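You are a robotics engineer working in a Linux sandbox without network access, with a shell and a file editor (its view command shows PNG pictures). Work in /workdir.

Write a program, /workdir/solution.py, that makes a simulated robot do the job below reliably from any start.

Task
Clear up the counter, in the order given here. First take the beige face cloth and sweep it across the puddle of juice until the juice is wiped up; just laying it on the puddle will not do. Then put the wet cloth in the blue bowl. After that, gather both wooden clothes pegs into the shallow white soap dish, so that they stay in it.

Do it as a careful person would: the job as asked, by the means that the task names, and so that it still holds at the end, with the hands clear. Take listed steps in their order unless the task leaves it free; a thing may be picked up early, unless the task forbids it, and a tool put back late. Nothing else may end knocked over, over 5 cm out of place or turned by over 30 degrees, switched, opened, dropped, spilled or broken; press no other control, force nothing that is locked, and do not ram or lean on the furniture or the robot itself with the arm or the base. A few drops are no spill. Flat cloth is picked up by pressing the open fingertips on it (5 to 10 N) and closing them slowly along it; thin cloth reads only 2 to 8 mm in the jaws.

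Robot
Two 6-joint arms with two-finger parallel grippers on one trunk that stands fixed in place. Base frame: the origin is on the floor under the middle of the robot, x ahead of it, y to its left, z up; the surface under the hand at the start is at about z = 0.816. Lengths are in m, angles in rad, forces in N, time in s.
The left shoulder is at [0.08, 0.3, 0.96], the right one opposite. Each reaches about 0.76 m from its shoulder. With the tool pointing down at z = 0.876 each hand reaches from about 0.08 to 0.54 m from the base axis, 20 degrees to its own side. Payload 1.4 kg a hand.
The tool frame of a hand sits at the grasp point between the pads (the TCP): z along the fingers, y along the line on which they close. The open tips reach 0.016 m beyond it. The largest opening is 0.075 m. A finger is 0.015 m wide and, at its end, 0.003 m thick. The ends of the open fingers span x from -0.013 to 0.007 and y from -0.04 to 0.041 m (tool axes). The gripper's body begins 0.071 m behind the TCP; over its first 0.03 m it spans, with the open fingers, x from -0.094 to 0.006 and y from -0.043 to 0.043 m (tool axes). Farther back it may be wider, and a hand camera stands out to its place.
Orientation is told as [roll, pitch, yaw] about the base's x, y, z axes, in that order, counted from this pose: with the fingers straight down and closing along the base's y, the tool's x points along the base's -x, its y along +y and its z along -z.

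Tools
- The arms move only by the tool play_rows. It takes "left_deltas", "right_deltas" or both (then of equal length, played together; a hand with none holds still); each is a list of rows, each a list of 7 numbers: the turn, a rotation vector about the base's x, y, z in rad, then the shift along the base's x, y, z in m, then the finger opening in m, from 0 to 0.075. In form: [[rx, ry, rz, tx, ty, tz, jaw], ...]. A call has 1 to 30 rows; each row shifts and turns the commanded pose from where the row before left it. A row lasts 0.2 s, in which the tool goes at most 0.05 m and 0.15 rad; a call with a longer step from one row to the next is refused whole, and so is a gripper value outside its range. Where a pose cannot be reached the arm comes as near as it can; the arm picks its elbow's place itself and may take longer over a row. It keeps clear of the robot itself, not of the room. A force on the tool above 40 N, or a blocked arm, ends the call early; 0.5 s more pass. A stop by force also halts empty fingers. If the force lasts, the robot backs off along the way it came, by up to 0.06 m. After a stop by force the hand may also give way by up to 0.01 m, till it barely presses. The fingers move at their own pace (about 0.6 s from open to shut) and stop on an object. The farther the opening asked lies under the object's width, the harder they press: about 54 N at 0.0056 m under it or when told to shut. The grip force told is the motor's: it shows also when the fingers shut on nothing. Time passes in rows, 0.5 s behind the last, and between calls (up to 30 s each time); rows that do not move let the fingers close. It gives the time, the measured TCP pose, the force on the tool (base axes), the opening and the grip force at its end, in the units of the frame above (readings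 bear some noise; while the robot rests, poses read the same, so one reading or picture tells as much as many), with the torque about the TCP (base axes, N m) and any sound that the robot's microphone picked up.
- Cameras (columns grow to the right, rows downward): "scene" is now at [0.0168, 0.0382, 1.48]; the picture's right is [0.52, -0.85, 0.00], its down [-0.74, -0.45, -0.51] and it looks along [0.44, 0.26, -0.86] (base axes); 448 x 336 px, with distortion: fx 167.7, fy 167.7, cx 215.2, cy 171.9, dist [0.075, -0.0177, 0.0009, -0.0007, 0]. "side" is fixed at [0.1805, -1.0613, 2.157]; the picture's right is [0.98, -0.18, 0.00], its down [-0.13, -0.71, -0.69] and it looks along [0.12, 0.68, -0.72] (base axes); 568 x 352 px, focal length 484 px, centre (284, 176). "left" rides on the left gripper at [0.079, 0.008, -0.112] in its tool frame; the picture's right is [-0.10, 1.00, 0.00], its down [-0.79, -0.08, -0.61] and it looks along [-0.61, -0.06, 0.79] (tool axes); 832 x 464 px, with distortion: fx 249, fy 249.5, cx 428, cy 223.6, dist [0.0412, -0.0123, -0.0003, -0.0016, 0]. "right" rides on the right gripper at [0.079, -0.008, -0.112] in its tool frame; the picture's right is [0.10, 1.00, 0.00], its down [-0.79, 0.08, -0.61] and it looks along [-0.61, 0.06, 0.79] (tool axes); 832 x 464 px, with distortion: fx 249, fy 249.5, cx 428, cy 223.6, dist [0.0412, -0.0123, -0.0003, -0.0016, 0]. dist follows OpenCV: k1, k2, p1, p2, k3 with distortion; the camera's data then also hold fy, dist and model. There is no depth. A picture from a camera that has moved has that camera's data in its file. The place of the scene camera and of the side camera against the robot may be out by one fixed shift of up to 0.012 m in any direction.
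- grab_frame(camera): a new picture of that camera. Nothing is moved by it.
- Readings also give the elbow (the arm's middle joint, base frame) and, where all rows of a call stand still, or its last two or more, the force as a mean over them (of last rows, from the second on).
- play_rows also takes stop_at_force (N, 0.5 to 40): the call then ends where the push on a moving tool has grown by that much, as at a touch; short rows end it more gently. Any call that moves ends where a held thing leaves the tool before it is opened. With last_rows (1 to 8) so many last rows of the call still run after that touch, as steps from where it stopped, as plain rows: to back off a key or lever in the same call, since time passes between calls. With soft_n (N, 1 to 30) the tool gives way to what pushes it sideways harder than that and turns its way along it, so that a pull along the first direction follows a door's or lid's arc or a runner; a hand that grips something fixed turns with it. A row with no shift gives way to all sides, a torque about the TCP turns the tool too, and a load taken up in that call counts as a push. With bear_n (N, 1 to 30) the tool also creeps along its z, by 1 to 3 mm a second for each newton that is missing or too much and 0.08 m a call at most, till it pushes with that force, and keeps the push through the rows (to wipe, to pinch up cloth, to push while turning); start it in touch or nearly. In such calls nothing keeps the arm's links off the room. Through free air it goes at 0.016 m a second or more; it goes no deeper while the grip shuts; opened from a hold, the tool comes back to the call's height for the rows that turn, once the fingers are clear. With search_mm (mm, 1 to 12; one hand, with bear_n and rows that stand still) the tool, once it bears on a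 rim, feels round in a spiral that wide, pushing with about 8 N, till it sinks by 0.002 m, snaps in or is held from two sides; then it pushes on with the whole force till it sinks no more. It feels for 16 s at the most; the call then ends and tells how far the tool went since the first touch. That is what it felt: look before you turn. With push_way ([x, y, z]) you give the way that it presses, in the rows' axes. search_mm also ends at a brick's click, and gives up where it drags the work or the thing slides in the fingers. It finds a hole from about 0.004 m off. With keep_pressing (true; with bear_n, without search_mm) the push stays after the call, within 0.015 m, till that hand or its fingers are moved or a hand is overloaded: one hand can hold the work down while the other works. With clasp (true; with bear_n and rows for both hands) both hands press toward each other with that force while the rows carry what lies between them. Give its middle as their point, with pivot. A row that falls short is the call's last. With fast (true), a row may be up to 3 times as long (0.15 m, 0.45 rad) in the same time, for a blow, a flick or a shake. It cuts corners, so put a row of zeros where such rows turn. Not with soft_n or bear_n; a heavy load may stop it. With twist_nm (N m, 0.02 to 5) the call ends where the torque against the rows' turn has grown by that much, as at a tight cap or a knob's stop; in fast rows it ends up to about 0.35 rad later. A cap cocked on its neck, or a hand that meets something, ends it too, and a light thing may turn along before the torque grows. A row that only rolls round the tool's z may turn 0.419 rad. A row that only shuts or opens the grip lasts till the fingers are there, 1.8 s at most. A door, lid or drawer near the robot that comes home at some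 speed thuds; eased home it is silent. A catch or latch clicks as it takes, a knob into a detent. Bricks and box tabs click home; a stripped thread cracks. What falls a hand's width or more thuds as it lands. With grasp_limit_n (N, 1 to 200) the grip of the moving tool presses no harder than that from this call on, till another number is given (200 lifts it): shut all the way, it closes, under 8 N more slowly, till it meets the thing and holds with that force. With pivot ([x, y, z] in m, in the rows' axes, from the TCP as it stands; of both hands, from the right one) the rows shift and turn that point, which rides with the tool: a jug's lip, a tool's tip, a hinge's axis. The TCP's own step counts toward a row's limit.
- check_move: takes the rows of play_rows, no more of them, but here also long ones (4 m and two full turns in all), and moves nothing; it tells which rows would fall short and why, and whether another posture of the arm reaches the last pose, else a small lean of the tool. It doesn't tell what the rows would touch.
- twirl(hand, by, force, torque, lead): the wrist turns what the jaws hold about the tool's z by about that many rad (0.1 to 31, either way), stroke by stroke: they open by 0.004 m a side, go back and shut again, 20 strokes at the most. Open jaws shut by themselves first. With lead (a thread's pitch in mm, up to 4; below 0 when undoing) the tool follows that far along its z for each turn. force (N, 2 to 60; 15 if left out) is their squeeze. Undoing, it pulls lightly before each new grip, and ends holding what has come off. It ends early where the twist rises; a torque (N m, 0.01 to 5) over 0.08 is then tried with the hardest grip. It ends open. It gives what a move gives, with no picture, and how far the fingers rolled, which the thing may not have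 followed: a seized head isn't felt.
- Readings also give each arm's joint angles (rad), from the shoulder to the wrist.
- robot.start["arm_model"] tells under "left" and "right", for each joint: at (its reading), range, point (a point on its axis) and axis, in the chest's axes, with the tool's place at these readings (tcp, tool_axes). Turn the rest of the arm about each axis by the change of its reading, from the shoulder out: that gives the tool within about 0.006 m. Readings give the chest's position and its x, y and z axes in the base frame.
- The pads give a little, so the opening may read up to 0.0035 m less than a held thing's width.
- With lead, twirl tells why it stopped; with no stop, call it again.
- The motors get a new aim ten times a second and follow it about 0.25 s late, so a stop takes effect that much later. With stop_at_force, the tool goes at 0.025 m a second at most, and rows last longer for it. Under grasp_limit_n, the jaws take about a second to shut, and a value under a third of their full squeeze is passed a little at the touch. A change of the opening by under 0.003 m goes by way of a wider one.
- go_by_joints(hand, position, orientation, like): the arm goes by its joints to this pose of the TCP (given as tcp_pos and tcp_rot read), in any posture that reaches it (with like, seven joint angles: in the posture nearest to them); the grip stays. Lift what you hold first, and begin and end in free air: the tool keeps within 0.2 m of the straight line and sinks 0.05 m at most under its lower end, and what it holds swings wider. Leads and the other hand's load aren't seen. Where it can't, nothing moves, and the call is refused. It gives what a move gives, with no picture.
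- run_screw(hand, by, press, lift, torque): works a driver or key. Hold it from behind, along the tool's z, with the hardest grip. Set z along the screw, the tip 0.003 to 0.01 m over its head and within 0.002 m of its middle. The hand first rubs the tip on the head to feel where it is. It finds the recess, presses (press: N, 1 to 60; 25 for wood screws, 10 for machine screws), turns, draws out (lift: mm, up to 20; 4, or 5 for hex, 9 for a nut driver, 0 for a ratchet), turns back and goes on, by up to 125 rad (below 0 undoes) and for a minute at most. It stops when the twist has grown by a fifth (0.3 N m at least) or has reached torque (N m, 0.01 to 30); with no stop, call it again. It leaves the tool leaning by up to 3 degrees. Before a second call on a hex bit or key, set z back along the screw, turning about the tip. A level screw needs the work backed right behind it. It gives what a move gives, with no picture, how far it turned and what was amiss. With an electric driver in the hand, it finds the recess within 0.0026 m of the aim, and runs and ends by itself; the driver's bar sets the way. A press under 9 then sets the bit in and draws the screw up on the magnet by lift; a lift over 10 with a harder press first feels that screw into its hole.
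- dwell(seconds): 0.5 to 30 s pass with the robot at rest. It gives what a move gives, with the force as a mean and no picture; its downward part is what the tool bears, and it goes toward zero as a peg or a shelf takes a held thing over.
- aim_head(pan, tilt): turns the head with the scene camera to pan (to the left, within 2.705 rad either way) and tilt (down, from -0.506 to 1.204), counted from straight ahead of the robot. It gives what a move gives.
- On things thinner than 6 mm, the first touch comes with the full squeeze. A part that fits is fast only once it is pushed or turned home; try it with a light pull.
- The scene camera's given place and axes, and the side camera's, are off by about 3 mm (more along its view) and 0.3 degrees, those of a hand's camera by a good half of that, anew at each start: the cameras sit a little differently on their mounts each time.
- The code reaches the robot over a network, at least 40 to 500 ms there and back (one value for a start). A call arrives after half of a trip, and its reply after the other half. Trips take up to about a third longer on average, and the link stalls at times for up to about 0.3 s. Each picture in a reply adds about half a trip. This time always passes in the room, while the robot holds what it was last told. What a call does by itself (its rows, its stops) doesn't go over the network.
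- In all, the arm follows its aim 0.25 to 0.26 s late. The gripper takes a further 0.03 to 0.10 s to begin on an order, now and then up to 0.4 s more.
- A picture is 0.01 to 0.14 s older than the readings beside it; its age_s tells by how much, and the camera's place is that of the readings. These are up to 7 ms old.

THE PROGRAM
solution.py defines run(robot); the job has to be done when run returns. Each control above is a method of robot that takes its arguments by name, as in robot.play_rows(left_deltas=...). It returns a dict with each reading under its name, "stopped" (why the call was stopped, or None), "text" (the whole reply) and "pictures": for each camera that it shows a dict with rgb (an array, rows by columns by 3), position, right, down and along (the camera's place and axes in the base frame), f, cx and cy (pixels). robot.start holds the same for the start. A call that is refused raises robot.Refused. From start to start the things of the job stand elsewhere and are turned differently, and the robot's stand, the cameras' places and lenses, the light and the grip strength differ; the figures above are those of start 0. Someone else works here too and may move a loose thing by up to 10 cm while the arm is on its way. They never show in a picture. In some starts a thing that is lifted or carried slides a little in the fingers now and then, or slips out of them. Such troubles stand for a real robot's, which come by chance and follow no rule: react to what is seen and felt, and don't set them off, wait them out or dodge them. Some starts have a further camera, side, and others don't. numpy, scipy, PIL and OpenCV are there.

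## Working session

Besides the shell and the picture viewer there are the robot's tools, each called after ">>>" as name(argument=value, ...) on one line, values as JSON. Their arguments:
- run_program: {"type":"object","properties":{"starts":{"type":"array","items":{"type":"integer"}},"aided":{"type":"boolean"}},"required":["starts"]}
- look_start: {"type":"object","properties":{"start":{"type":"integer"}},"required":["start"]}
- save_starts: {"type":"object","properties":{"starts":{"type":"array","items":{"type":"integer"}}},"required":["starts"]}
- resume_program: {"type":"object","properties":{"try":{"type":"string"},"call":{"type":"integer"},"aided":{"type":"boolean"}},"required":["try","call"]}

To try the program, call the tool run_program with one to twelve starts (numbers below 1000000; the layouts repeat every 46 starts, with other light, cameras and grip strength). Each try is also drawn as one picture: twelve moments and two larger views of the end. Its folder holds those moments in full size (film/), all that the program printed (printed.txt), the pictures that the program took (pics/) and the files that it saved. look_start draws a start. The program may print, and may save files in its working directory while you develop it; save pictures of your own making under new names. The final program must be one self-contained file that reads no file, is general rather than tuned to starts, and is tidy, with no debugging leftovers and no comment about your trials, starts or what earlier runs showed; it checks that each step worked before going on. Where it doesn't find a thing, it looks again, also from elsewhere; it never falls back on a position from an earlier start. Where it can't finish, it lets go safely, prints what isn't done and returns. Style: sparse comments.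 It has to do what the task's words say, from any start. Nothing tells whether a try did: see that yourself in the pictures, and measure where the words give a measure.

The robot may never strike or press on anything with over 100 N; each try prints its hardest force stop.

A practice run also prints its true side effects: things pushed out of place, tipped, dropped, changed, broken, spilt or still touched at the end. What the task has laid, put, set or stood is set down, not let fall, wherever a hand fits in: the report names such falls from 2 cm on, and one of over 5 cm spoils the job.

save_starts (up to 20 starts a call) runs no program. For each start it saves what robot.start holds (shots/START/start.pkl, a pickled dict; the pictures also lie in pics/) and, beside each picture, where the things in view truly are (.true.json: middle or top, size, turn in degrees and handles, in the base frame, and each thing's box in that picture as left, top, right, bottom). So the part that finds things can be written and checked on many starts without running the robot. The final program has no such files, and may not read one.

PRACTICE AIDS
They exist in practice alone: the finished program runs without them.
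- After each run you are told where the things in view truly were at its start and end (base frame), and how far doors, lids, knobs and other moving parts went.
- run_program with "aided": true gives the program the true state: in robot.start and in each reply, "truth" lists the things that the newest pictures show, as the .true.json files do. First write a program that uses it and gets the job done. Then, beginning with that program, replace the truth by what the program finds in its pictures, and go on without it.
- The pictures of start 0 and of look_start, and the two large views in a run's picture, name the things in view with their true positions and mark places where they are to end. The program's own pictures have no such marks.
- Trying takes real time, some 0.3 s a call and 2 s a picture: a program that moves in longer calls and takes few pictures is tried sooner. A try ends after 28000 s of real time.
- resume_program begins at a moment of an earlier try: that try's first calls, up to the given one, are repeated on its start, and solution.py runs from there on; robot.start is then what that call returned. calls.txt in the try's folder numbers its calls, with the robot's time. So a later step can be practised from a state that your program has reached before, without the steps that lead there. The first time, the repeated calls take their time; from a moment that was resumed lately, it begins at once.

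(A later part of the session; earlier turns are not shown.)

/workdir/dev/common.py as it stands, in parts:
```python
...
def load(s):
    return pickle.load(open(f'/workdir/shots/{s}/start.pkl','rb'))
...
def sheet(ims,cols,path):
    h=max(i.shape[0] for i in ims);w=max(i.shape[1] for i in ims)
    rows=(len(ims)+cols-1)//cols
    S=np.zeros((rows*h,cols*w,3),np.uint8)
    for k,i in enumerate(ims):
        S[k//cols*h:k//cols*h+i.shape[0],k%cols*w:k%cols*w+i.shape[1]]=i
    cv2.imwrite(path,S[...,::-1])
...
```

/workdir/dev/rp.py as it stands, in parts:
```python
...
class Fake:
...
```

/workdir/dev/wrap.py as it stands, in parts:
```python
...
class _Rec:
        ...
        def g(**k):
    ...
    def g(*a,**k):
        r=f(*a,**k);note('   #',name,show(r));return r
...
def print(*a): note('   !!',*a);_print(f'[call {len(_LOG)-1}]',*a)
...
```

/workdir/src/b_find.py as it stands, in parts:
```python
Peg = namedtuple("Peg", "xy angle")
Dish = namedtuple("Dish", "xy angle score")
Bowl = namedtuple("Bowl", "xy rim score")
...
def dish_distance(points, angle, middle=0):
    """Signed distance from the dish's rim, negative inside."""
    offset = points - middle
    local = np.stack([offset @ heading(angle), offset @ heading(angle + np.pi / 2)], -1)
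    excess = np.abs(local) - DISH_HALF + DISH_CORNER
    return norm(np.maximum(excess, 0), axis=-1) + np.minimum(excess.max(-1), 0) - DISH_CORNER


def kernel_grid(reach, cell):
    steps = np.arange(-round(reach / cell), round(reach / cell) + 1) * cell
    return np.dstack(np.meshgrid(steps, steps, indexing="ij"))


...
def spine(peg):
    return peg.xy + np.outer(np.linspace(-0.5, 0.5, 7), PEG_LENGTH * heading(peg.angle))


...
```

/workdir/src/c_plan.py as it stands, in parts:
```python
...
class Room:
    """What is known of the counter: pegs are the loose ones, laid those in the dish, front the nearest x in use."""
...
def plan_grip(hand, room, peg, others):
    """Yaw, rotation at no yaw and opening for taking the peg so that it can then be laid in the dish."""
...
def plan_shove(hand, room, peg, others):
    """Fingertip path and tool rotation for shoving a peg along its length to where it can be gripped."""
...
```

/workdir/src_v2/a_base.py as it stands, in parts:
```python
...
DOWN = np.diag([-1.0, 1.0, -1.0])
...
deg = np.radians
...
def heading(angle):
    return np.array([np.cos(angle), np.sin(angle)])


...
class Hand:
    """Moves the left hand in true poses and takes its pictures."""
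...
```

```bash
cd /workdir && cat src/d_job.py
```

```text
LOOKOUTS = [((0.32, 0.22, 1.04), 0, 12), ((0.39, 0.20, 1.08), 0, 22), ((0.49, 0.30, 1.03), 0, 30),
            ((0.38, 0.02, 1.04), -15, 20), ((0.33, 0.33, 1.04), 0, 14), ((0.42, 0.14, 1.02), 25, 25)]
CLOTH_CLEAR, CLOTH_OVER_BOWL = 0.25, 0.32
FEW_DROPS, TRACE = 8, 0.04


class Job:
    def __init__(self, robot):
        self.robot, self.hand, self.room = robot, Hand(robot), Room()
        self.rest_pose, self.setbacks, self.strokes, self.stowings = None, 0, 0, 0
        self.surveyed, self.wiped, self.in_bowl, self.missed = False, False, 0, []
        self.hand.view(robot.start["pictures"]["left"])

    def work(self, step, done, tries):
        """Look, and take the step anew until a look shows that it is done."""
        for left in range(tries, -1, -1):
            try:
                if not self.surveyed:
                    self.survey()
                if done() or not left:
                    return
                self.surveyed = False
                step()
            except (Setback, self.robot.Refused) as trouble:
                print(f"Setback: {trouble}")
                self.setbacks += 1
                self.let_go()

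    def holding(self):
        return self.hand.jaw == 0 and self.hand.opening > 0.0012

    def let_go(self):
        """Set down whatever is still held, where it lay or else right below, and draw the hand up."""
        hand = self.hand
        for pose in (self.rest_pose, (at(hand.pos, 0.03), hand.goal[1])):
            with suppress(Setback, self.robot.Refused):
                if pose and self.holding():
                    self.travel(*pose, step=0.02)
                    break
        with suppress(Setback, self.robot.Refused):
            hand.set_jaw(max(hand.jaw, min(hand.opening + 0.015, 0.075)))
            hand.move((at(hand.target, max(0.14, hand.target[2] - COUNTER)), hand.goal[1]))

    def travel(self, pos, rot, height=0.14, step=0.03, jaw=None):
        self.hand.follow(plan_route(self.hand, self.room, pos, rot, height, step), jaw)

    def carry(self, *poses, step=0.02):
        self.hand.move(*poses, step=step)
        self.check_hold()

    def check_hold(self):
        if not self.holding():
            raise Setback("the load slipped out of the fingers")

    def miss(self, name, xy):
        """A close look failed: call for a new survey, unless one has since shown the thing at that place."""
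        if all(norm(xy - earlier) > 0.012 for earlier in self.missed):
            self.missed.append(xy)
            raise Setback(f"the {name} is not seen where it was")

    def look_from(self, lookout, height=0.14):
        place, yaw, lean = lookout
        self.travel(np.maximum(place, at((-1, -1), height)), attitude(deg(yaw), deg(lean)), height)
        if self.hand.jaw:
            self.hand.set_jaw(0)
        view = self.hand.look()
        self.hand.cast = self.hand.cast or view.cast
        return view

    def seek(self, find, name, height):
        for lookout in LOOKOUTS:
            found = find(self.look_from(lookout, height))
            self.check_hold()
            if found:
                return found
        raise Setback(f"the {name} is not in sight")

    def survey(self):
        """Look the counter over from one place after another until everything is accounted for."""
        room, views, dishes, bowls, loose = self.room, [], [], [], []
        room.cloth, room.laid = None, []
        for lookout in LOOKOUTS:
            view = self.look_from(lookout)
            if self.holding():
                raise Setback("something clings to the fingers")
            views.append(view)
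            dish, bowl = find_dish(view), find_bowl(view)
            dishes, bowls = dishes + [dish] * bool(dish), bowls + [bowl] * bool(bowl)
            room.dish = max(dishes, key=lambda seen: seen.score, default=room.dish)
            room.bowl = max(bowls, key=lambda seen: seen.score, default=room.bowl)
            room.wall = room.wall or find_wall(view)
            pegs, laid = room.sort_pegs(view, dish if dish and norm(dish.xy - room.dish.xy) < 0.02 else room.dish)
            room.laid = max(laid if dish else laid[:1], room.laid, key=len)
            loose += [peg for peg in pegs if apart(peg, loose)]
            room.pegs = [peg for peg in loose if apart(peg, room.laid)]
            room.cloth = max(filter(None, [room.cloth, find_cloth(view)]), key=lambda seen: seen.mask.sum(), default=None)
            room.puddle = find_puddle(view) if room.puddle is None else room.puddle
            if len(views) > 1 and room.bowl and room.puddle is not None:
                cloth_clear = self.judge_cloth(views)
                if cloth_clear and dishes and bowls and room.wall and len(room.pegs + room.laid) > 1:
                    break
        for name in ("dish", "bowl", "wall", "puddle"):
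            if getattr(room, name) is None:
                raise Setback(f"the {name} is not in sight")
        room.front = min(room.front, *(thing.xy[0] for thing in (room.dish, room.bowl, *room.pegs)))
        if not self.strokes:
            clutter = find_clutter(views[min(2, len(views) - 1)])
            room.clutter = clutter[cKDTree(room.puddle).query(clutter)[0] > 0.015]
        self.surveyed = True

    def judge_cloth(self, views):
        """Note how much of the cloth lies in the bowl and whether the juice is gone; tell if the views suffice."""
        room = self.room
        points = np.concatenate([find_stowed(view, room.bowl) for view in views[:2]])
        self.in_bowl = np.mean(norm(points - room.bowl.xy, axis=1) < BOWL_RADIUS + 0.008) if len(points) > 600 else 0
        juice, share = max((find_juice(view, room.puddle) for view in views), key=lambda sight: sight[1])
        clean = len(juice) < TRACE * len(room.puddle)
        self.wiped = self.strokes > 0 and clean and share > 0.8
        room.juice = room.puddle if not self.strokes else [] if clean else juice
        return share > 0.95 if self.in_bowl > 0.35 else room.cloth and len(views) > 2

    def stowed(self):
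        return self.in_bowl > (0.93 if self.stowings < 3 else 0.7)

    def cloth_done(self):
        return self.wiped and self.stowed()

    def pegs_done(self):
        return len(self.room.laid) > 1 and not self.room.pegs

    def use_cloth(self):
        if self.in_bowl > 0.35:
            self.pinch_in_bowl()
        else:
            self.pinch_on_counter()
        if self.in_bowl <= 0.35 or not self.wiped:
            self.wipe()
        self.stow()

    def pinch_on_counter(self):
        hand, room = self.hand, self.room
        if room.cloth is None:
            raise Setback("the cloth is not in sight")
        spot, rot = plan_pinch(hand, room, room.cloth)
        self.travel(tips_at(spot - 0.03 * heading(hand.arm.bearing(spot)), 0.075, rot), rot, jaw=0.06)
        cloth = find_cloth(hand.look())
        if cloth is None or not still_lies(room.cloth, cloth, spot):
            self.miss("cloth", spot)
        self.pinch(spot, rot, 0.018)

    def pinch_in_bowl(self):
        hand, spot = self.hand, self.room.bowl.xy
        rot = attitude(hand.arm.bearing(spot), deg(10))
        rot = hand.leaned(tips_at(spot, 0.05, rot), rot)
        self.travel(tips_at(spot, 0.13, rot), rot, jaw=0.05)
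        self.pinch(spot, rot, 0.04)

    def pinch(self, spot, rot, height):
        hand = self.hand
        hand.move((tips_at(spot, height, rot), rot))
        hand.settle(tips_at(spot, height, rot), 0.005)
        hand.press(0.03, 0.021)
        with suppress(Setback):  # a fold that is still forming may be reported as lost
            hand.set_jaw(*np.linspace(hand.jaw, 0, 9)[1:])
        hand.set_jaw(0)
        if not self.holding():
            raise Setback("the fingers shut without the cloth")
        hand.shift(0.03 * UP)
        self.rest_pose = hand.goal
        self.carry((at(hand.target, CLOTH_CLEAR + height - 0.018), rot), step=0.015)

    def wipe(self):
        juice = self.room.juice if len(self.room.juice) else self.juice_left()
        for _ in range(4):
            if len(juice) >= FEW_DROPS:
                self.sweep(juice)
                juice = self.juice_left()

    def sweep(self, juice):
        """Lower the cloth behind the juice and draw it across in a zigzag."""
        start, end, rot = plan_stroke(self.hand, self.room, juice)
        back = (start - end) / norm(start - end)
        line = np.linspace(start, end, int(norm(start - end) / 0.02) + 2)
        line[1:-1] += np.outer(0.02 * (-1) ** np.arange(len(line) - 2), [-back[1], back[0]])
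        self.carry((at(start, CLOTH_CLEAR), rot))
        self.carry((tips_at(start + 0.01 * back, 0.06, rot), rot), (tips_at(start, 0.012, rot), rot), step=0.015)
        self.strokes += 1
        self.carry(*[(tips_at(xy, 0.005, rot), rot) for xy in line], step=0.008)
        self.carry((tips_at(end + 0.01 * back, 0.08, rot), rot), (at(end + 0.05 * back, CLOTH_CLEAR), rot), step=0.015)

    def juice_left(self):
        """Hold the cloth aside and look at the puddle's place."""
        hand, room = self.hand, self.room
        aside = np.minimum(room.puddle.mean(0) + [-0.095, 0.17], [np.inf, room.wall - 0.115])
        for yaw in (0, 20):
            self.carry((at(aside, CLOTH_CLEAR), attitude(deg(yaw), deg(14))))
            view = hand.look()
            pegs = room.sort_pegs(view, room.dish)[0]
            room.pegs = pegs + [peg for peg in room.pegs if apart(peg, pegs)]
            juice, share = find_juice(view, room.puddle, find_held(view, hand.pos))
            if share > 0.85 or len(juice) >= FEW_DROPS:
                break
        return juice

    def dip(self):
        """Hang the cloth into the bowl, making sure of the bowl's place; return the spot and the rotation."""
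        hand, room, confirmed = self.hand, self.room, False
        self.carry((at(hand.target, CLOTH_OVER_BOWL - 0.02), hand.goal[1]))
        for _ in range(4):
            yaw = hand.arm.bearing(room.bowl.xy)
            over, rot = room.bowl.xy - 0.025 * heading(yaw), attitude(yaw, deg(20))
            self.carry((at(over, CLOTH_OVER_BOWL), rot))
            offset = sideways_hang(hand.look(), hand.pos, yaw)
            self.carry((at(over - offset, CLOTH_OVER_BOWL - 0.02), rot), (at(over - offset, 0.145), rot), step=0.012)
            bowl = find_bowl(hand.look())
            found = bowl and norm(bowl.xy - room.bowl.xy) < 0.03
            if found or confirmed:
                room.bowl = bowl if found else room.bowl
                return room.bowl.xy - 0.02 * heading(yaw) - offset / 2, rot
            self.carry((at(over, CLOTH_OVER_BOWL), rot))
            before, room.bowl = room.bowl, self.seek(find_bowl, "bowl", CLOTH_OVER_BOWL - 0.02)
            confirmed = norm(before.xy - room.bowl.xy) < 0.025
        raise Setback("the bowl keeps changing its place")

    def stow(self):
        """Let the cloth down into the bowl, draw in what hangs over the rim, and open only once it rests."""
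        hand, room = self.hand, self.room
        spot, rot = self.dip()
        self.carry((at(spot, 0.06), rot), step=0.012)
        for height in (0.15, 0.19, 0.23):
            outward = find_overhang(hand.look(), room.bowl)
            if outward is None:
                break
            spot = room.bowl.xy - 0.02 * outward
            self.carry((at(spot - 0.025 * outward, height), rot), (at(spot, 0.06), rot), step=0.012)
        self.rest_pose = hand.goal
        hand.set_jaw(*[hand.opening + 0.025] * 2)
        self.stowings += 1
        hand.move((at(hand.target, 0.17), rot))

    def move_peg(self):
        hand, room = self.hand, self.room
        if not room.pegs:
            raise Setback("a peg is not in sight")
        peg = room.pegs.pop(self.setbacks % len(room.pegs))
        for _ in range(3):
            grip = plan_grip(hand, room, peg, room.pegs)
            if grip is None:
                return self.shove_peg(peg)
            yaw, hold, opening = grip
            rot = turn(yaw * UP) @ hold
            self.travel(tips_at(peg.xy, 0.075, rot, opening), rot, 0.12, jaw=opening)
            found = find_pegs(hand.look(), room.dish, around(peg.xy, 0.12))
            found = [seen for seen in found if norm(seen.xy - peg.xy) < 0.035 and apart(seen, room.pegs)]
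            if not found:
                self.miss("peg", peg.xy)
            before, peg = peg, min(found, key=lambda seen: norm(seen.xy - peg.xy), default=peg)
            if alike(peg, before):
                break
        self.pick_peg(peg, rot)
        self.lay_peg(hold)

    def touch_down(self, xy, height, rot):
        """Bring the fingertips exactly over xy, then down until they bear on what is at about that height."""
        hand = self.hand
        above = tips_at(xy, height + 0.016, rot, hand.jaw)
        hand.move((above, rot), step=0.012)
        hand.settle(above)
        hand.press(hand.pos[2] - tips_at(xy, height - 0.007, rot, min(hand.jaw, PEG_WIDTH))[2], 0.013)

    def shove_peg(self, peg):
        hand = self.hand
        (entry, start, end), rot = plan_shove(hand, self.room, peg, self.room.pegs)
        self.travel(tips_at(entry, 0.05, rot), rot, 0.12, jaw=0.004)
        self.touch_down(entry, 0, rot)
        hand.shift(np.r_[start - entry, 0.006], 0.005)
        hand.shift(np.r_[end - start, 0], 0.005)
        hand.shift(np.r_[entry - start, 0])
        hand.shift(0.05 * UP)

    def pick_peg(self, peg, rot):
        hand = self.hand
        self.touch_down(peg.xy, 0.012 * self.room.on_dish(peg), rot)
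        hand.set_jaw(0.02, 0, 0)
        if not 0.0085 < hand.opening < 0.0135:
            hand.set_jaw(*[min(hand.opening + 0.015, 0.075)] * 2)
            raise Setback("the fingers did not shut on the peg alone")
        self.rest_pose = hand.target + 0.006 * UP, rot
        hand.shift(0.05 * UP)
        self.check_hold()

    def lay_peg(self, hold):
        hand, room, confirmed = self.hand, self.room, False
        for _ in range(4):
            plan = plan_drop(hand, room, hold)
            if plan is None:
                raise Setback("the dish is out of reach")
            _, spot, rot = plan
            self.travel(tips_at(spot, 0.05, rot), rot, 0.07, step=0.02)
            self.check_hold()
            before, dish = room.dish, find_dish(hand.look(), around(spot, 0.22), 0.42)
            found = dish and alike(dish, before)
            if found or confirmed:
                break
            room.shift_dish(self.seek(find_dish, "dish", 0.14))
            confirmed = alike(room.dish, before)
        else:
            raise Setback("the dish keeps changing its place")
        above = tips_at(spot + dish.xy - before.xy if found else spot, 0.03, rot)
        hand.move((above, rot), step=0.012)
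        hand.settle(above)
        hand.press(0.024, 0.011)
        self.rest_pose = hand.goal
        hand.set_jaw(*[hand.opening + 0.011] * 2)
        hand.shift(0.05 * UP)


def run(robot):
    job = Job(robot)
    job.work(job.use_cloth, job.cloth_done, 7)
    if job.strokes and job.in_bowl > 0.5:
        job.work(job.move_peg, job.pegs_done, 8)
    for done, failing in ((job.wiped, "the juice is not wiped up"), (job.stowed(), "the cloth is not in the bowl"),
                          (job.pegs_done(), "the pegs are not both in the dish")):
        if not done:
            print(f"Not done: {failing}")
```

```bash
cd /workdir && ls; ls dev; cat mk.sh; cat dev/common.py; cat dev/st.py; cat dev/wrap.py; cat dev/slip.py dev/mkslip.py; ls runs* tries* 2>/dev/null | tail -30
```

```text
__pycache__
dev
mk.sh
pics
runs
shots
solution.py
src
src_v1
src_v2
start0
a.png
b.png
b2.py
b3.py
bv.py
bw.py
campose.py
col.py
common.py
d2.py
deep.py
e1.py
e2.py
e3.py
e4.py
e5.py
e6.py
e7.py
e8.py
hv.py
j2.py
j3.py
j4.py
jl.py
kin.py
lag.py
left.png
lib0.py
m2.py
manh.py
mkslip.py
nt.sh
pm.py
raw.py
rp.py
s2.py
sh.py
side.png
slip.py
sm.sh
st.py
summ.py
t1.py
t10.py
t11.py
t12.py
t13.py
t14.py
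t15.py
t2.py
t3.py
t4.py
t5.py
t6.py
t7.py
t8.py
t9.py
tr.py
wrap.py
cd /workdir
cat src/a_base.py src/b_find.py src/c_plan.py src/d_job.py > solution.py
[ "$1" = final ] || cat dev/wrap.py >> solution.py
python3 -m py_compile solution.py && wc -l solution.py
import pickle,json,glob,os,numpy as np,cv2
def load(s):
    return pickle.load(open(f'/workdir/shots/{s}/start.pkl','rb'))
def truth(s):
    th={}
    for f in glob.glob(f'/workdir/shots/{s}/pics/*.true.json'):
        for t in json.load(open(f))['things']:
            th[(t['name'],tuple(t['centre']))]=t
    out={}
    for k,t in sorted(th.items()):
        out.setdefault(k[0],[]).append(t)
    return out
def sheet(ims,cols,path):
    h=max(i.shape[0] for i in ims);w=max(i.shape[1] for i in ims)
    rows=(len(ims)+cols-1)//cols
    S=np.zeros((rows*h,cols*w,3),np.uint8)
    for k,i in enumerate(ims):
        S[k//cols*h:k//cols*h+i.shape[0],k%cols*w:k%cols*w+i.shape[1]]=i
    cv2.imwrite(path,S[...,::-1])
def project(p,P):
    P=np.asarray(P,float)
    R=np.array([p['right'],p['down'],p['along']])
    q=(P-np.array(p['position']))@R.T
    x=q[...,0]/q[...,2];y=q[...,1]/q[...,2]
    d=p.get('dist')
    if d is not None:
        k1,k2,p1,p2,k3=d
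        r2=x*x+y*y;k=1+k1*r2+k2*r2*r2+k3*r2**3
        x,y=x*k+2*p1*x*y+p2*(r2+2*x*x),y*k+p1*(r2+2*y*y)+2*p2*x*y
    return np.stack([p['f']*x+p['cx'],p.get('fy',p['f'])*y+p['cy']],-1)
def top(p,z=0.816,x0=.25,x1=1.05,y0=-.25,y1=.65,res=.001):
    xs=np.arange(x1,x0,-res);ys=np.arange(y1,y0,-res)
    X,Y=np.meshgrid(xs,ys,indexing='ij')
    uv=project(p,np.stack([X,Y,np.full_like(X,z)],-1)).astype(np.float32)
    im=cv2.remap(p['rgb'],uv[...,0],uv[...,1],cv2.INTER_CUBIC)
    return im
def grid(im,x0=.25,x1=1.05,y0=-.25,y1=.65,res=.001):
    for x in np.arange(np.ceil(x0*10)/10,x1,.1):
        r=int((x1-x)/res);cv2.line(im,(0,r),(im.shape[1],r),(255,255,0),1);cv2.putText(im,f'{x:.1f}',(0,r-2),0,.4,(255,255,0))
    for y in np.arange(np.ceil(y0*10)/10,y1,.1):
        c=int((y1-y)/res);cv2.line(im,(c,0),(c,im.shape[0]),(255,255,0),1);cv2.putText(im,f'{y:.1f}',(c+2,12),0,.4,(255,255,0))
    return im
# draw stroke plans for all layouts
from rp import *
from common import load
vs=views('016_start47',8);pud0=find_puddle(vs[2])-[.715,.278]
ims=[];K=620
for s in range(46):
    r=Fake();r.start=load(s);h=Hand(r);t=truth0(s);room=Room();c=np.array(t['face cloth'][0]['centre'][:2])
    room.wall=c[1]+.2;d=t['soap dish'][0];room.dish=Dish(np.array(d['centre'][:2]),deg(d['yaw']),1);room.bowl=Bowl(np.array(t['small plastic bowl'][0]['centre'][:2]),.071,1)
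    room.pegs=[Peg(np.array(p['centre'][:2]),deg(p['yaw'])) for p in t['clothes peg']]
    room.clutter=lattice((-.085,.015),(-.22,-.18))+c
    P=lambda q:(int((c[1]+.2-q[1])*K*.75+0),int((c[0]-.02-q[0])*K*.75))
    im=np.full((190,230,3),200,np.uint8);k=K*.75
    for q in (pud0+c)[::4]: cv2.circle(im,P(q),1,(200,120,40),-1)
    cv2.circle(im,P(room.bowl.xy),int(.084*k),(60,90,200),1)
    g=room.dish.xy+kernel_grid(.08,.003).reshape(-1,2)
    for q in g[np.abs(dish_distance(g,room.dish.angle,room.dish.xy))<.002]: cv2.circle(im,P(q),0,(255,255,255),-1)
    for q in room.clutter: cv2.circle(im,P(q),1,(0,120,0),-1)
    for p in room.pegs: cv2.line(im,P(p.xy-.036*heading(p.angle)),P(p.xy+.036*heading(p.angle)),(110,50,0),4)
    e=c[0]-.382;cv2.line(im,P((e,1)),P((e,-1)),(0,0,0),1)
    a,b,rot=plan_stroke(h,room,pud0+c);cv2.arrowedLine(im,P(a),P(b),(255,0,0),2)
    cv2.putText(im,str(s+46),(3,14),0,.45,(0,0,0),1);im[:,-1]=0;im[-1]=0;ims.append(im)
sheet(ims,8,'a.png')


import pickle as _pk, traceback as _tb
_LOG=[];_TXT=[]
def note(*a): _TXT.append(' '.join(str(np.round(x,4)) if isinstance(x,(np.ndarray,float,np.floating)) else str(x) for x in a))
class _Rec:
    def __init__(s,r): s._r=r;s.start=r.start;s.Refused=r.Refused;_LOG.append(('start',{},r.start))
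    def __getattr__(s,n):
        f=getattr(s._r,n)
        def g(**k):
            r=f(**k)
            lite=dict(r);lite['pictures']={c:{a:b for a,b in p.items() if a!='rgb'}|{'png':cv2.imencode('.jpg',p['rgb'],[1,97,cv2.IMWRITE_JPEG_SAMPLING_FACTOR,cv2.IMWRITE_JPEG_SAMPLING_FACTOR_444])[1].tobytes()} for c,p in r.get('pictures',{}).items()}
            _LOG.append((n,k,lite))
            st=[x.name for x in _tb.extract_stack()[:-1] if x.filename.endswith('solution.py') or x.filename=='<string>']
            if 'left_tcp_pos' in r:
                extra=[l[:110] for l in r['text'].split('\n') if not l.startswith(('time_s','left_','right_','chest','head','left joints','right joints'))]
                note(len(_LOG)-1,r['time_s'],'/'.join(st[-4:]),r['left_tcp_pos'],np.degrees(r['left_tcp_rot']).round(),'F',r['left_wrist_force'],'jaw',r['left_opening'],r['left_finger_force'],extra or '')
            else: note(len(_LOG)-1,n,k if n=='grab_frame' else '','/'.join(st[-4:]))
            return r
        return g
def _spy(name,show):
    f=globals()[name]
    def g(*a,**k):
        r=f(*a,**k);note('   #',name,show(r));return r
    globals()[name]=g
_r3=lambda p:None if p is None else [round(float(x),3) for x in np.hstack(p)]
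_spy('find_dish',_r3);_spy('find_bowl',_r3);_spy('find_pegs',lambda r:[_r3(p) for p in r]);_spy('find_juice',lambda r:(len(r[0]),round(float(r[1]),2)))
_spy('sideways_hang',_r3);_spy('find_overhang',_r3);_spy('still_lies',bool)
_sv=Job.survey
def _c(s):
    _sv(s);r=s.room;note('   = survey in_bowl',s.in_bowl,'wiped',s.wiped,'dish',_r3(r.dish),'bowl',_r3(r.bowl),'loose',[_r3(p) for p in r.pegs],'laid',[_r3(p) for p in r.laid])
Job.survey=_c
_print=print
def print(*a): note('   !!',*a);_print(f'[call {len(_LOG)-1}]',*a)
_run=run
def run(robot):
    try: _run(_Rec(robot))
    finally:
        _pk.dump(_LOG,open('log.pkl','wb'));open('notes.txt','w').write('\n'.join(_TXT)+'\n')
# test hook: lose the load once, at a stage chosen by the layout
_SC=%s
_play=Hand.play
_state={'done':False}
def _hp(s,rows):
    st=[x.name for x in _tb.extract_stack()]
    if 'sc' not in _state:
        t=[x for x in s.robot.start['truth'] if 'bowl' in x['name']][0]['centre']
        _state['sc']=_SC[min(_SC,key=lambda k:abs(k[0]-t[0])+abs(k[1]-t[1]))];_state['n']=0
    fn,nth,frac=_state['sc']
    if not _state['done'] and fn in st and s.jaw==0 and s.opening>.0012 and len(rows)>2:
        _state['n']+=1
        if _state['n']==nth:
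            _state['done']=True;k=max(1,int(len(rows)*frac));_play(s,rows[:k])
            note('   !! HOOK drop in',fn,nth,s.pos)
            _play(s,[[0]*6+[.035]]*3);_play(s,[[0]*6+[0]]*2)
            s.target,s.target_rot=s.pos,s.read_rot
            raise Setback('hook: the held thing left the tool')
    _play(s,rows)
Hand.play=_hp
import sys
sys.path.insert(0,'/workdir/dev')
from common import truth
sc={}
for a in sys.argv[1:]:
    s,fn,n,f=a.split(':');sc[tuple(truth(int(s)%46)['small plastic bowl'][0]['centre'][:2])]=(fn,int(n),float(f))
open('/workdir/solution.py','a').write(open('/workdir/dev/slip.py').read()%repr(sc))
015_start60
015_start62
015_start63
016_start47
016_start68
016_start71
016_start79
016_start83
016_start89
017_start114
017_start124
017_start64
017_start65
017_start66
017_start67
017_start69
017_start72
017_start73
017_start81
017_start86
017_start91
018_start50
018_start74
018_start75
018_start76
018_start77
018_start80
018_start82
018_start88
018_start90
```

```bash
cd /workdir && cat dev/rp.py; cat dev/sm.sh dev/nt.sh; cat > dev/g1.py <<'EOF'
# plan grips for all layouts, and random peg positions near the dish
from rp import *
from common import load
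import time
rng=np.random.default_rng(0)
def mk(s):
    r=Fake();r.start=load(s);h=Hand(r);t=truth0(s);room=Room();c=np.array(t['face cloth'][0]['centre'][:2])
    room.wall=c[1]+.2;d=t['soap dish'][0];room.dish=Dish(np.array(d['centre'][:2]),deg(d['yaw']),1);room.bowl=Bowl(np.array(t['small plastic bowl'][0]['centre'][:2]),.071,1)
    room.pegs=[Peg(np.array(p['centre'][:2]),deg(p['yaw'])) for p in t['clothes peg']]
    room.front=min(room.dish.xy[0],room.bowl.xy[0],*[p.xy[0] for p in room.pegs])
    return h,room,c
if __name__=='__main__':
  for s in range(46):
    h,room,c=mk(s)
    out=[]
    for i,p in enumerate(room.pegs):
        t0=time.time();g=plan_grip(h,room,p,[room.pegs[1-i]])
        out.append((None if g is None else (round(np.degrees(g[0]-p.angle)),np.degrees(Rotation.from_matrix(g[1]@DOWN).as_euler('xyz')).round()[:2].tolist(),g[2]),round(time.time()-t0,1)))
    print(s,out)
EOF
sh mk.sh; cd dev; python3 g1.py
```

```text
import pickle,glob,sys,os
from common import sheet,truth as truth0
for f in sorted(glob.glob('/workdir/src/[a-c]_*.py')): exec(compile(open(f).read(),f,'exec'))
np.set_printoptions(precision=3,suppress=True,linewidth=200)
class Fake:
    pass
def pic(p):
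    p=dict(p)
    if 'rgb' not in p: p['rgb']=cv2.imdecode(np.frombuffer(p['png'],np.uint8),1)
    return p
def log(run): return pickle.load(open(glob.glob(f'/workdir/runs/{run}/log.pkl')[0],'rb'))
def views(run,upto=None):
    """list of (call index, View, hand state)"""
    L=log(run);r=Fake();r.start=L[0][2];h=Hand(r);out=[]
    for i,(n,k,rep) in enumerate(L[:upto]):
        if 'left_tcp_pos' in rep: h.reading=rep
        if 'left' in rep.get('pictures',{}):
            v=h.view(pic(rep['pictures']['left']))
            if len(out)==1: h.cast=v.cast
            v.pos,v.rot,v.call,v.opening=h.pos,h.fix@h.read_rot,i,h.opening
            out.append(v)
    return out
def runs(prefix): return sorted((os.path.basename(d) for d in glob.glob(f'/workdir/runs/{prefix}*')),key=lambda s:(s[:3],int(s.split('start')[1])))
def cached(prefix):
    f=f'/tmp/views_{prefix}.pkl'
    if not os.path.exists(f): pickle.dump({r:views(r) for r in runs(prefix)},open(f,'wb'))
    return pickle.load(open(f,'rb'))
def T(run): return truth0(int(run.split('start')[1])%46)
def rgbplan(v,plan): 
    im=plan.sample(v.camera.rgb).astype(np.uint8);im[~plan.seen]//=3;return np.ascontiguousarray(im)
def px(plan,xy): return (int(round((xy[1]-plan.ys[0])/plan.cell)),int(round((xy[0]-plan.xs[0])/plan.cell)))
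def up(im,text=''):
    im=np.ascontiguousarray(im[::-1,::-1]);cv2.putText(im,text,(3,14),0,.45,(255,255,0),1);return im
# usage: sm.sh prefix
for d in $(ls -d /workdir/runs/$1*); do echo "== $(basename $d)"; grep -h "overhang\|!!\|= survey\|juice_left" -A0 $d/notes.txt >/dev/null
awk '/juice_left/ && /grab_frame/ {j=1} /# find_juice/ && j {printf "J%s%s ",$3,$4; j=0} /# find_overhang/ {printf "O:%s ",$3} /!!/ {$1="";printf "\n  !!%s\n",substr($0,1,110)} /= survey/ {printf "[in %s w %s] ",$4,$6} /pinch\/set_jaw/ {for(i=1;i<=NF;i++) if($i=="jaw") p=$(i+1)"/"$(i+2)} /pinch\/shift/ {printf "P%s ",p}' $d/notes.txt; echo; done
# usage: nt.sh run [from to]
grep -v "grab_frame${NOSPY:+\|  #}" /workdir/runs/$1/notes.txt | sed -e 's#/path/play##; s#/play##; s#run/##g; s#<lambda>##' | awk -v a=${2:-0} -v b=${3:-9999} '{if ($1+0>0) n=$1+0; if(n>=a&&n<=b) print}' | cut -c1-${W:-200}
1196 solution.py
0 [((0, [0.0, -10.0], 0.04), 0.6), ((0, [0.0, -10.0], 0.04), 0.6)]
1 [((0, [0.0, -20.0], 0.04), 0.3), ((180, [0.0, 0.0], 0.04), 0.5)]
2 [((0, [0.0, -10.0], 0.04), 1.1), ((0, [0.0, -10.0], 0.04), 0.9)]
3 [((180, [0.0, 10.0], 0.04), 0.8), ((180, [0.0, -20.0], 0.04), 0.5)]
4 [((0, [0.0, -30.0], 0.04), 0.3), ((180, [0.0, -10.0], 0.04), 0.9)]
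5 [((0, [0.0, 0.0], 0.04), 0.2), ((0, [0.0, 0.0], 0.04), 0.1)]
6 [((180, [0.0, 0.0], 0.04), 0.5), ((180, [0.0, 0.0], 0.04), 0.3)]
7 [((180, [0.0, -20.0], 0.04), 2.4), ((0, [0.0, -20.0], 0.04), 0.2)]
8 [((180, [0.0, 0.0], 0.04), 0.5), ((180, [0.0, 0.0], 0.04), 0.6)]
9 [((0, [0.0, -10.0], 0.04), 0.7), ((0, [0.0, -10.0], 0.04), 0.5)]
10 [((0, [0.0, 0.0], 0.04), 0.6), ((0, [0.0, -10.0], 0.04), 0.3)]
11 [((0, [0.0, -20.0], 0.04), 1.1), ((180, [0.0, -20.0], 0.04), 0.9)]
12 [((0, [0.0, -30.0], 0.04), 1.1), ((0, [0.0, -30.0], 0.04), 0.5)]
13 [((0, [0.0, -10.0], 0.04), 0.7), ((180, [0.0, -10.0], 0.04), 0.7)]
14 [((180, [0.0, 0.0], 0.04), 0.2), ((180, [-8.0, -10.0], 0.04), 0.4)]
15 [((0, [0.0, 0.0], 0.04), 0.4), ((180, [0.0, 0.0], 0.04), 0.5)]
16 [((180, [0.0, -10.0], 0.04), 0.7), ((0, [0.0, -10.0], 0.04), 0.4)]
17 [((180, [0.0, 0.0], 0.04), 1.0), ((180, [0.0, -10.0], 0.04), 0.1)]
18 [((180, [0.0, 0.0], 0.04), 0.5), ((180, [0.0, 0.0], 0.04), 0.6)]
19 [((180, [0.0, 0.0], 0.04), 0.8), ((180, [0.0, 0.0], 0.04), 0.8)]
20 [((0, [0.0, -10.0], 0.04), 0.8), ((0, [0.0, -10.0], 0.04), 0.8)]
21 [((180, [0.0, 0.0], 0.04), 0.5), ((0, [0.0, 0.0], 0.04), 0.6)]
22 [((180, [0.0, -10.0], 0.04), 0.4), ((0, [0.0, 0.0], 0.04), 0.5)]
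23 [((0, [0.0, 0.0], 0.04), 0.1), ((0, [0.0, 0.0], 0.04), 0.1)]
24 [((0, [0.0, 0.0], 0.04), 0.6), ((180, [0.0, 0.0], 0.04), 0.6)]
25 [((0, [0.0, 0.0], 0.04), 0.3), ((0, [0.0, 0.0], 0.04), 0.5)]
26 [((0, [0.0, 0.0], 0.04), 0.1), ((180, [0.0, 0.0], 0.04), 0.1)]
27 [((180, [0.0, 0.0], 0.04), 0.4), ((180, [0.0, 0.0], 0.04), 0.5)]
28 [((180, [0.0, -10.0], 0.04), 0.6), ((0, [0.0, -10.0], 0.04), 1.6)]
29 [((180, [0.0, 0.0], 0.04), 0.5), ((0, [0.0, 0.0], 0.04), 0.5)]
30 [((180, [0.0, 0.0], 0.04), 0.5), ((180, [0.0, -10.0], 0.04), 0.3)]
31 [((0, [0.0, 0.0], 0.04), 1.6), ((180, [-9.0, -30.0], 0.04), 0.4)]
32 [((0, [0.0, 0.0], 0.04), 0.2), ((0, [0.0, 0.0], 0.04), 0.2)]
33 [((0, [0.0, 0.0], 0.04), 0.2), ((0, [-9.0, -20.0], 0.04), 0.9)]
34 [((0, [0.0, 0.0], 0.04), 0.5), ((0, [0.0, -10.0], 0.026), 0.6)]
35 [((180, [0.0, -20.0], 0.04), 1.6), ((180, [0.0, -20.0], 0.04), 2.6)]
36 [((180, [0.0, 0.0], 0.04), 0.5), ((0, [0.0, 0.0], 0.04), 0.5)]
37 [((180, [0.0, 0.0], 0.04), 0.5), ((180, [0.0, 0.0], 0.04), 0.5)]
38 [((180, [0.0, -30.0], 0.04), 1.7), ((0, [0.0, -30.0], 0.04), 1.7)]
39 [((180, [0.0, 0.0], 0.04), 0.5), ((180, [0.0, 0.0], 0.04), 0.5)]
40 [((0, [0.0, -10.0], 0.04), 0.8), ((180, [0.0, -10.0], 0.04), 0.8)]
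41 [((180, [0.0, 0.0], 0.04), 0.5), ((180, [0.0, -10.0], 0.04), 0.4)]
42 [((0, [0.0, 0.0], 0.04), 0.5), ((0, [0.0, 0.0], 0.04), 0.3)]
43 [((0, [0.0, -20.0], 0.04), 0.8), ((180, [0.0, -20.0], 0.04), 1.2)]
44 [((0, [0.0, -20.0], 0.04), 0.3), ((180, [0.0, 0.0], 0.04), 0.6)]
45 [((180, [0.0, 0.0], 0.04), 0.5), ((180, [0.0, 0.0], 0.04), 0.5)]
```

```bash
cd /workdir/dev && cat > g2.py <<'EOF'
from g1 import *
ims=[]
n=0
for s in range(0,46,2):
    h,room,c=mk(s);d=room.dish
    for k in range(2):
        # a peg close to the dish's side
        for _ in range(1000):
            p=Peg(d.xy+rng.uniform(-.1,.1,2),rng.uniform(0,np.pi) if k else d.angle+rng.choice([0,np.pi/2])+rng.normal()*.1)
            m=dish_distance(spine(p),d.angle,d.xy).min()
            if -0.004<m<0.012 and p.xy[0]>c[0]-.37 and spine(p)[:,1].max()<room.wall-.01: break
        t0=time.time();g=plan_grip(h,room,p,[]);t1=time.time();res='grip'
        im=np.full((200,200,3),200,np.uint8);K=700
        P=lambda q:(int(100+(d.xy[1]-q[1])*K),int(100+(d.xy[0]-q[0])*K))
        G=d.xy+kernel_grid(.08,.002).reshape(-1,2)
        for q in G[np.abs(dish_distance(G,d.angle,d.xy))<.001]: cv2.circle(im,P(q),0,(255,255,255),-1)
        cv2.line(im,P((0,room.wall)),P((2,room.wall)),(0,0,0),1);cv2.line(im,P((c[0]-.39,-1)),P((c[0]-.39,1)),(0,0,0),1)
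        cv2.circle(im,P(room.bowl.xy),int(.084*K),(60,90,200),1)
        cv2.line(im,P(spine(p)[0]),P(spine(p)[-1]),(110,50,0),7)
        if g is None:
            try:
                (e,a,b),rot=plan_shove(h,room,p,[]);res='shove';cv2.line(im,P(e),P(a),(255,0,0),1);cv2.arrowedLine(im,P(a),P(b),(255,0,0),1)
            except Setback: res='NONE'
        else:
            for sg in (-1,1): cv2.circle(im,P(p.xy+sg*g[2]/2*heading(g[0]+np.pi/2)),2,(0,160,0),-1)
        print(s,k,round(m,3),res,round(t1-t0,1),round(time.time()-t1,1),flush=True)
        cv2.putText(im,f'{s} {res}',(3,14),0,.45,(0,0,0),1);im[:,-1]=0;im[-1]=0;ims.append(im)
sheet(ims,8,'a.png')
EOF
timeout 570 python3 g2.py
```

```text
0 0 0.012 grip 0.5 0.0
0 1 0.007 grip 0.7 0.0
2 0 0.004 grip 0.5 0.0
2 1 0.005 grip 1.1 0.0
4 0 -0.004 NONE 0.4 5.4
4 1 0.0 shove 0.4 1.6
6 0 0.0 grip 0.6 0.0
6 1 -0.002 NONE 0.6 1.3
8 0 -0.0 shove 0.3 1.9
8 1 0.01 grip 0.5 0.0
10 0 -0.0 grip 0.2 0.0
10 1 0.006 shove 0.6 1.0
12 0 0.002 grip 1.4 0.0
12 1 -0.0 grip 1.0 0.0
14 0 -0.004 shove 0.3 1.9
14 1 0.001 shove 0.4 2.2
16 0 0.006 NONE 0.6 4.9
16 1 -0.002 shove 0.4 2.3
18 0 -0.003 grip 0.3 0.0
18 1 -0.001 shove 0.6 4.7
20 0 0.002 NONE 0.5 5.8
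20 1 0.002 grip 0.5 0.0
22 0 0.011 NONE 0.5 4.9
22 1 0.007 grip 0.3 0.0
24 0 0.003 grip 1.2 0.0
24 1 0.001 NONE 0.4 7.0
26 0 0.012 shove 0.3 1.7
26 1 0.002 shove 0.3 1.5
28 0 0.009 shove 0.5 3.3
28 1 0.007 grip 0.6 0.0
30 0 0.004 shove 0.4 1.8
30 1 -0.002 grip 0.5 0.0
32 0 0.007 grip 0.2 0.0
32 1 0.003 shove 0.5 1.5
34 0 -0.002 shove 0.9 1.3
34 1 0.006 NONE 0.4 5.6
36 0 0.009 shove 0.4 2.1
36 1 0.01 NONE 0.6 5.0
38 0 0.007 grip 0.5 0.0
38 1 0.006 grip 0.5 0.0
40 0 0.011 grip 0.2 0.0
40 1 0.003 grip 2.7 0.0
42 0 0.006 shove 0.4 0.9
42 1 -0.002 NONE 0.4 4.5
44 0 -0.001 grip 0.6 0.0
44 1 -0.002 shove 0.4 1.6
```

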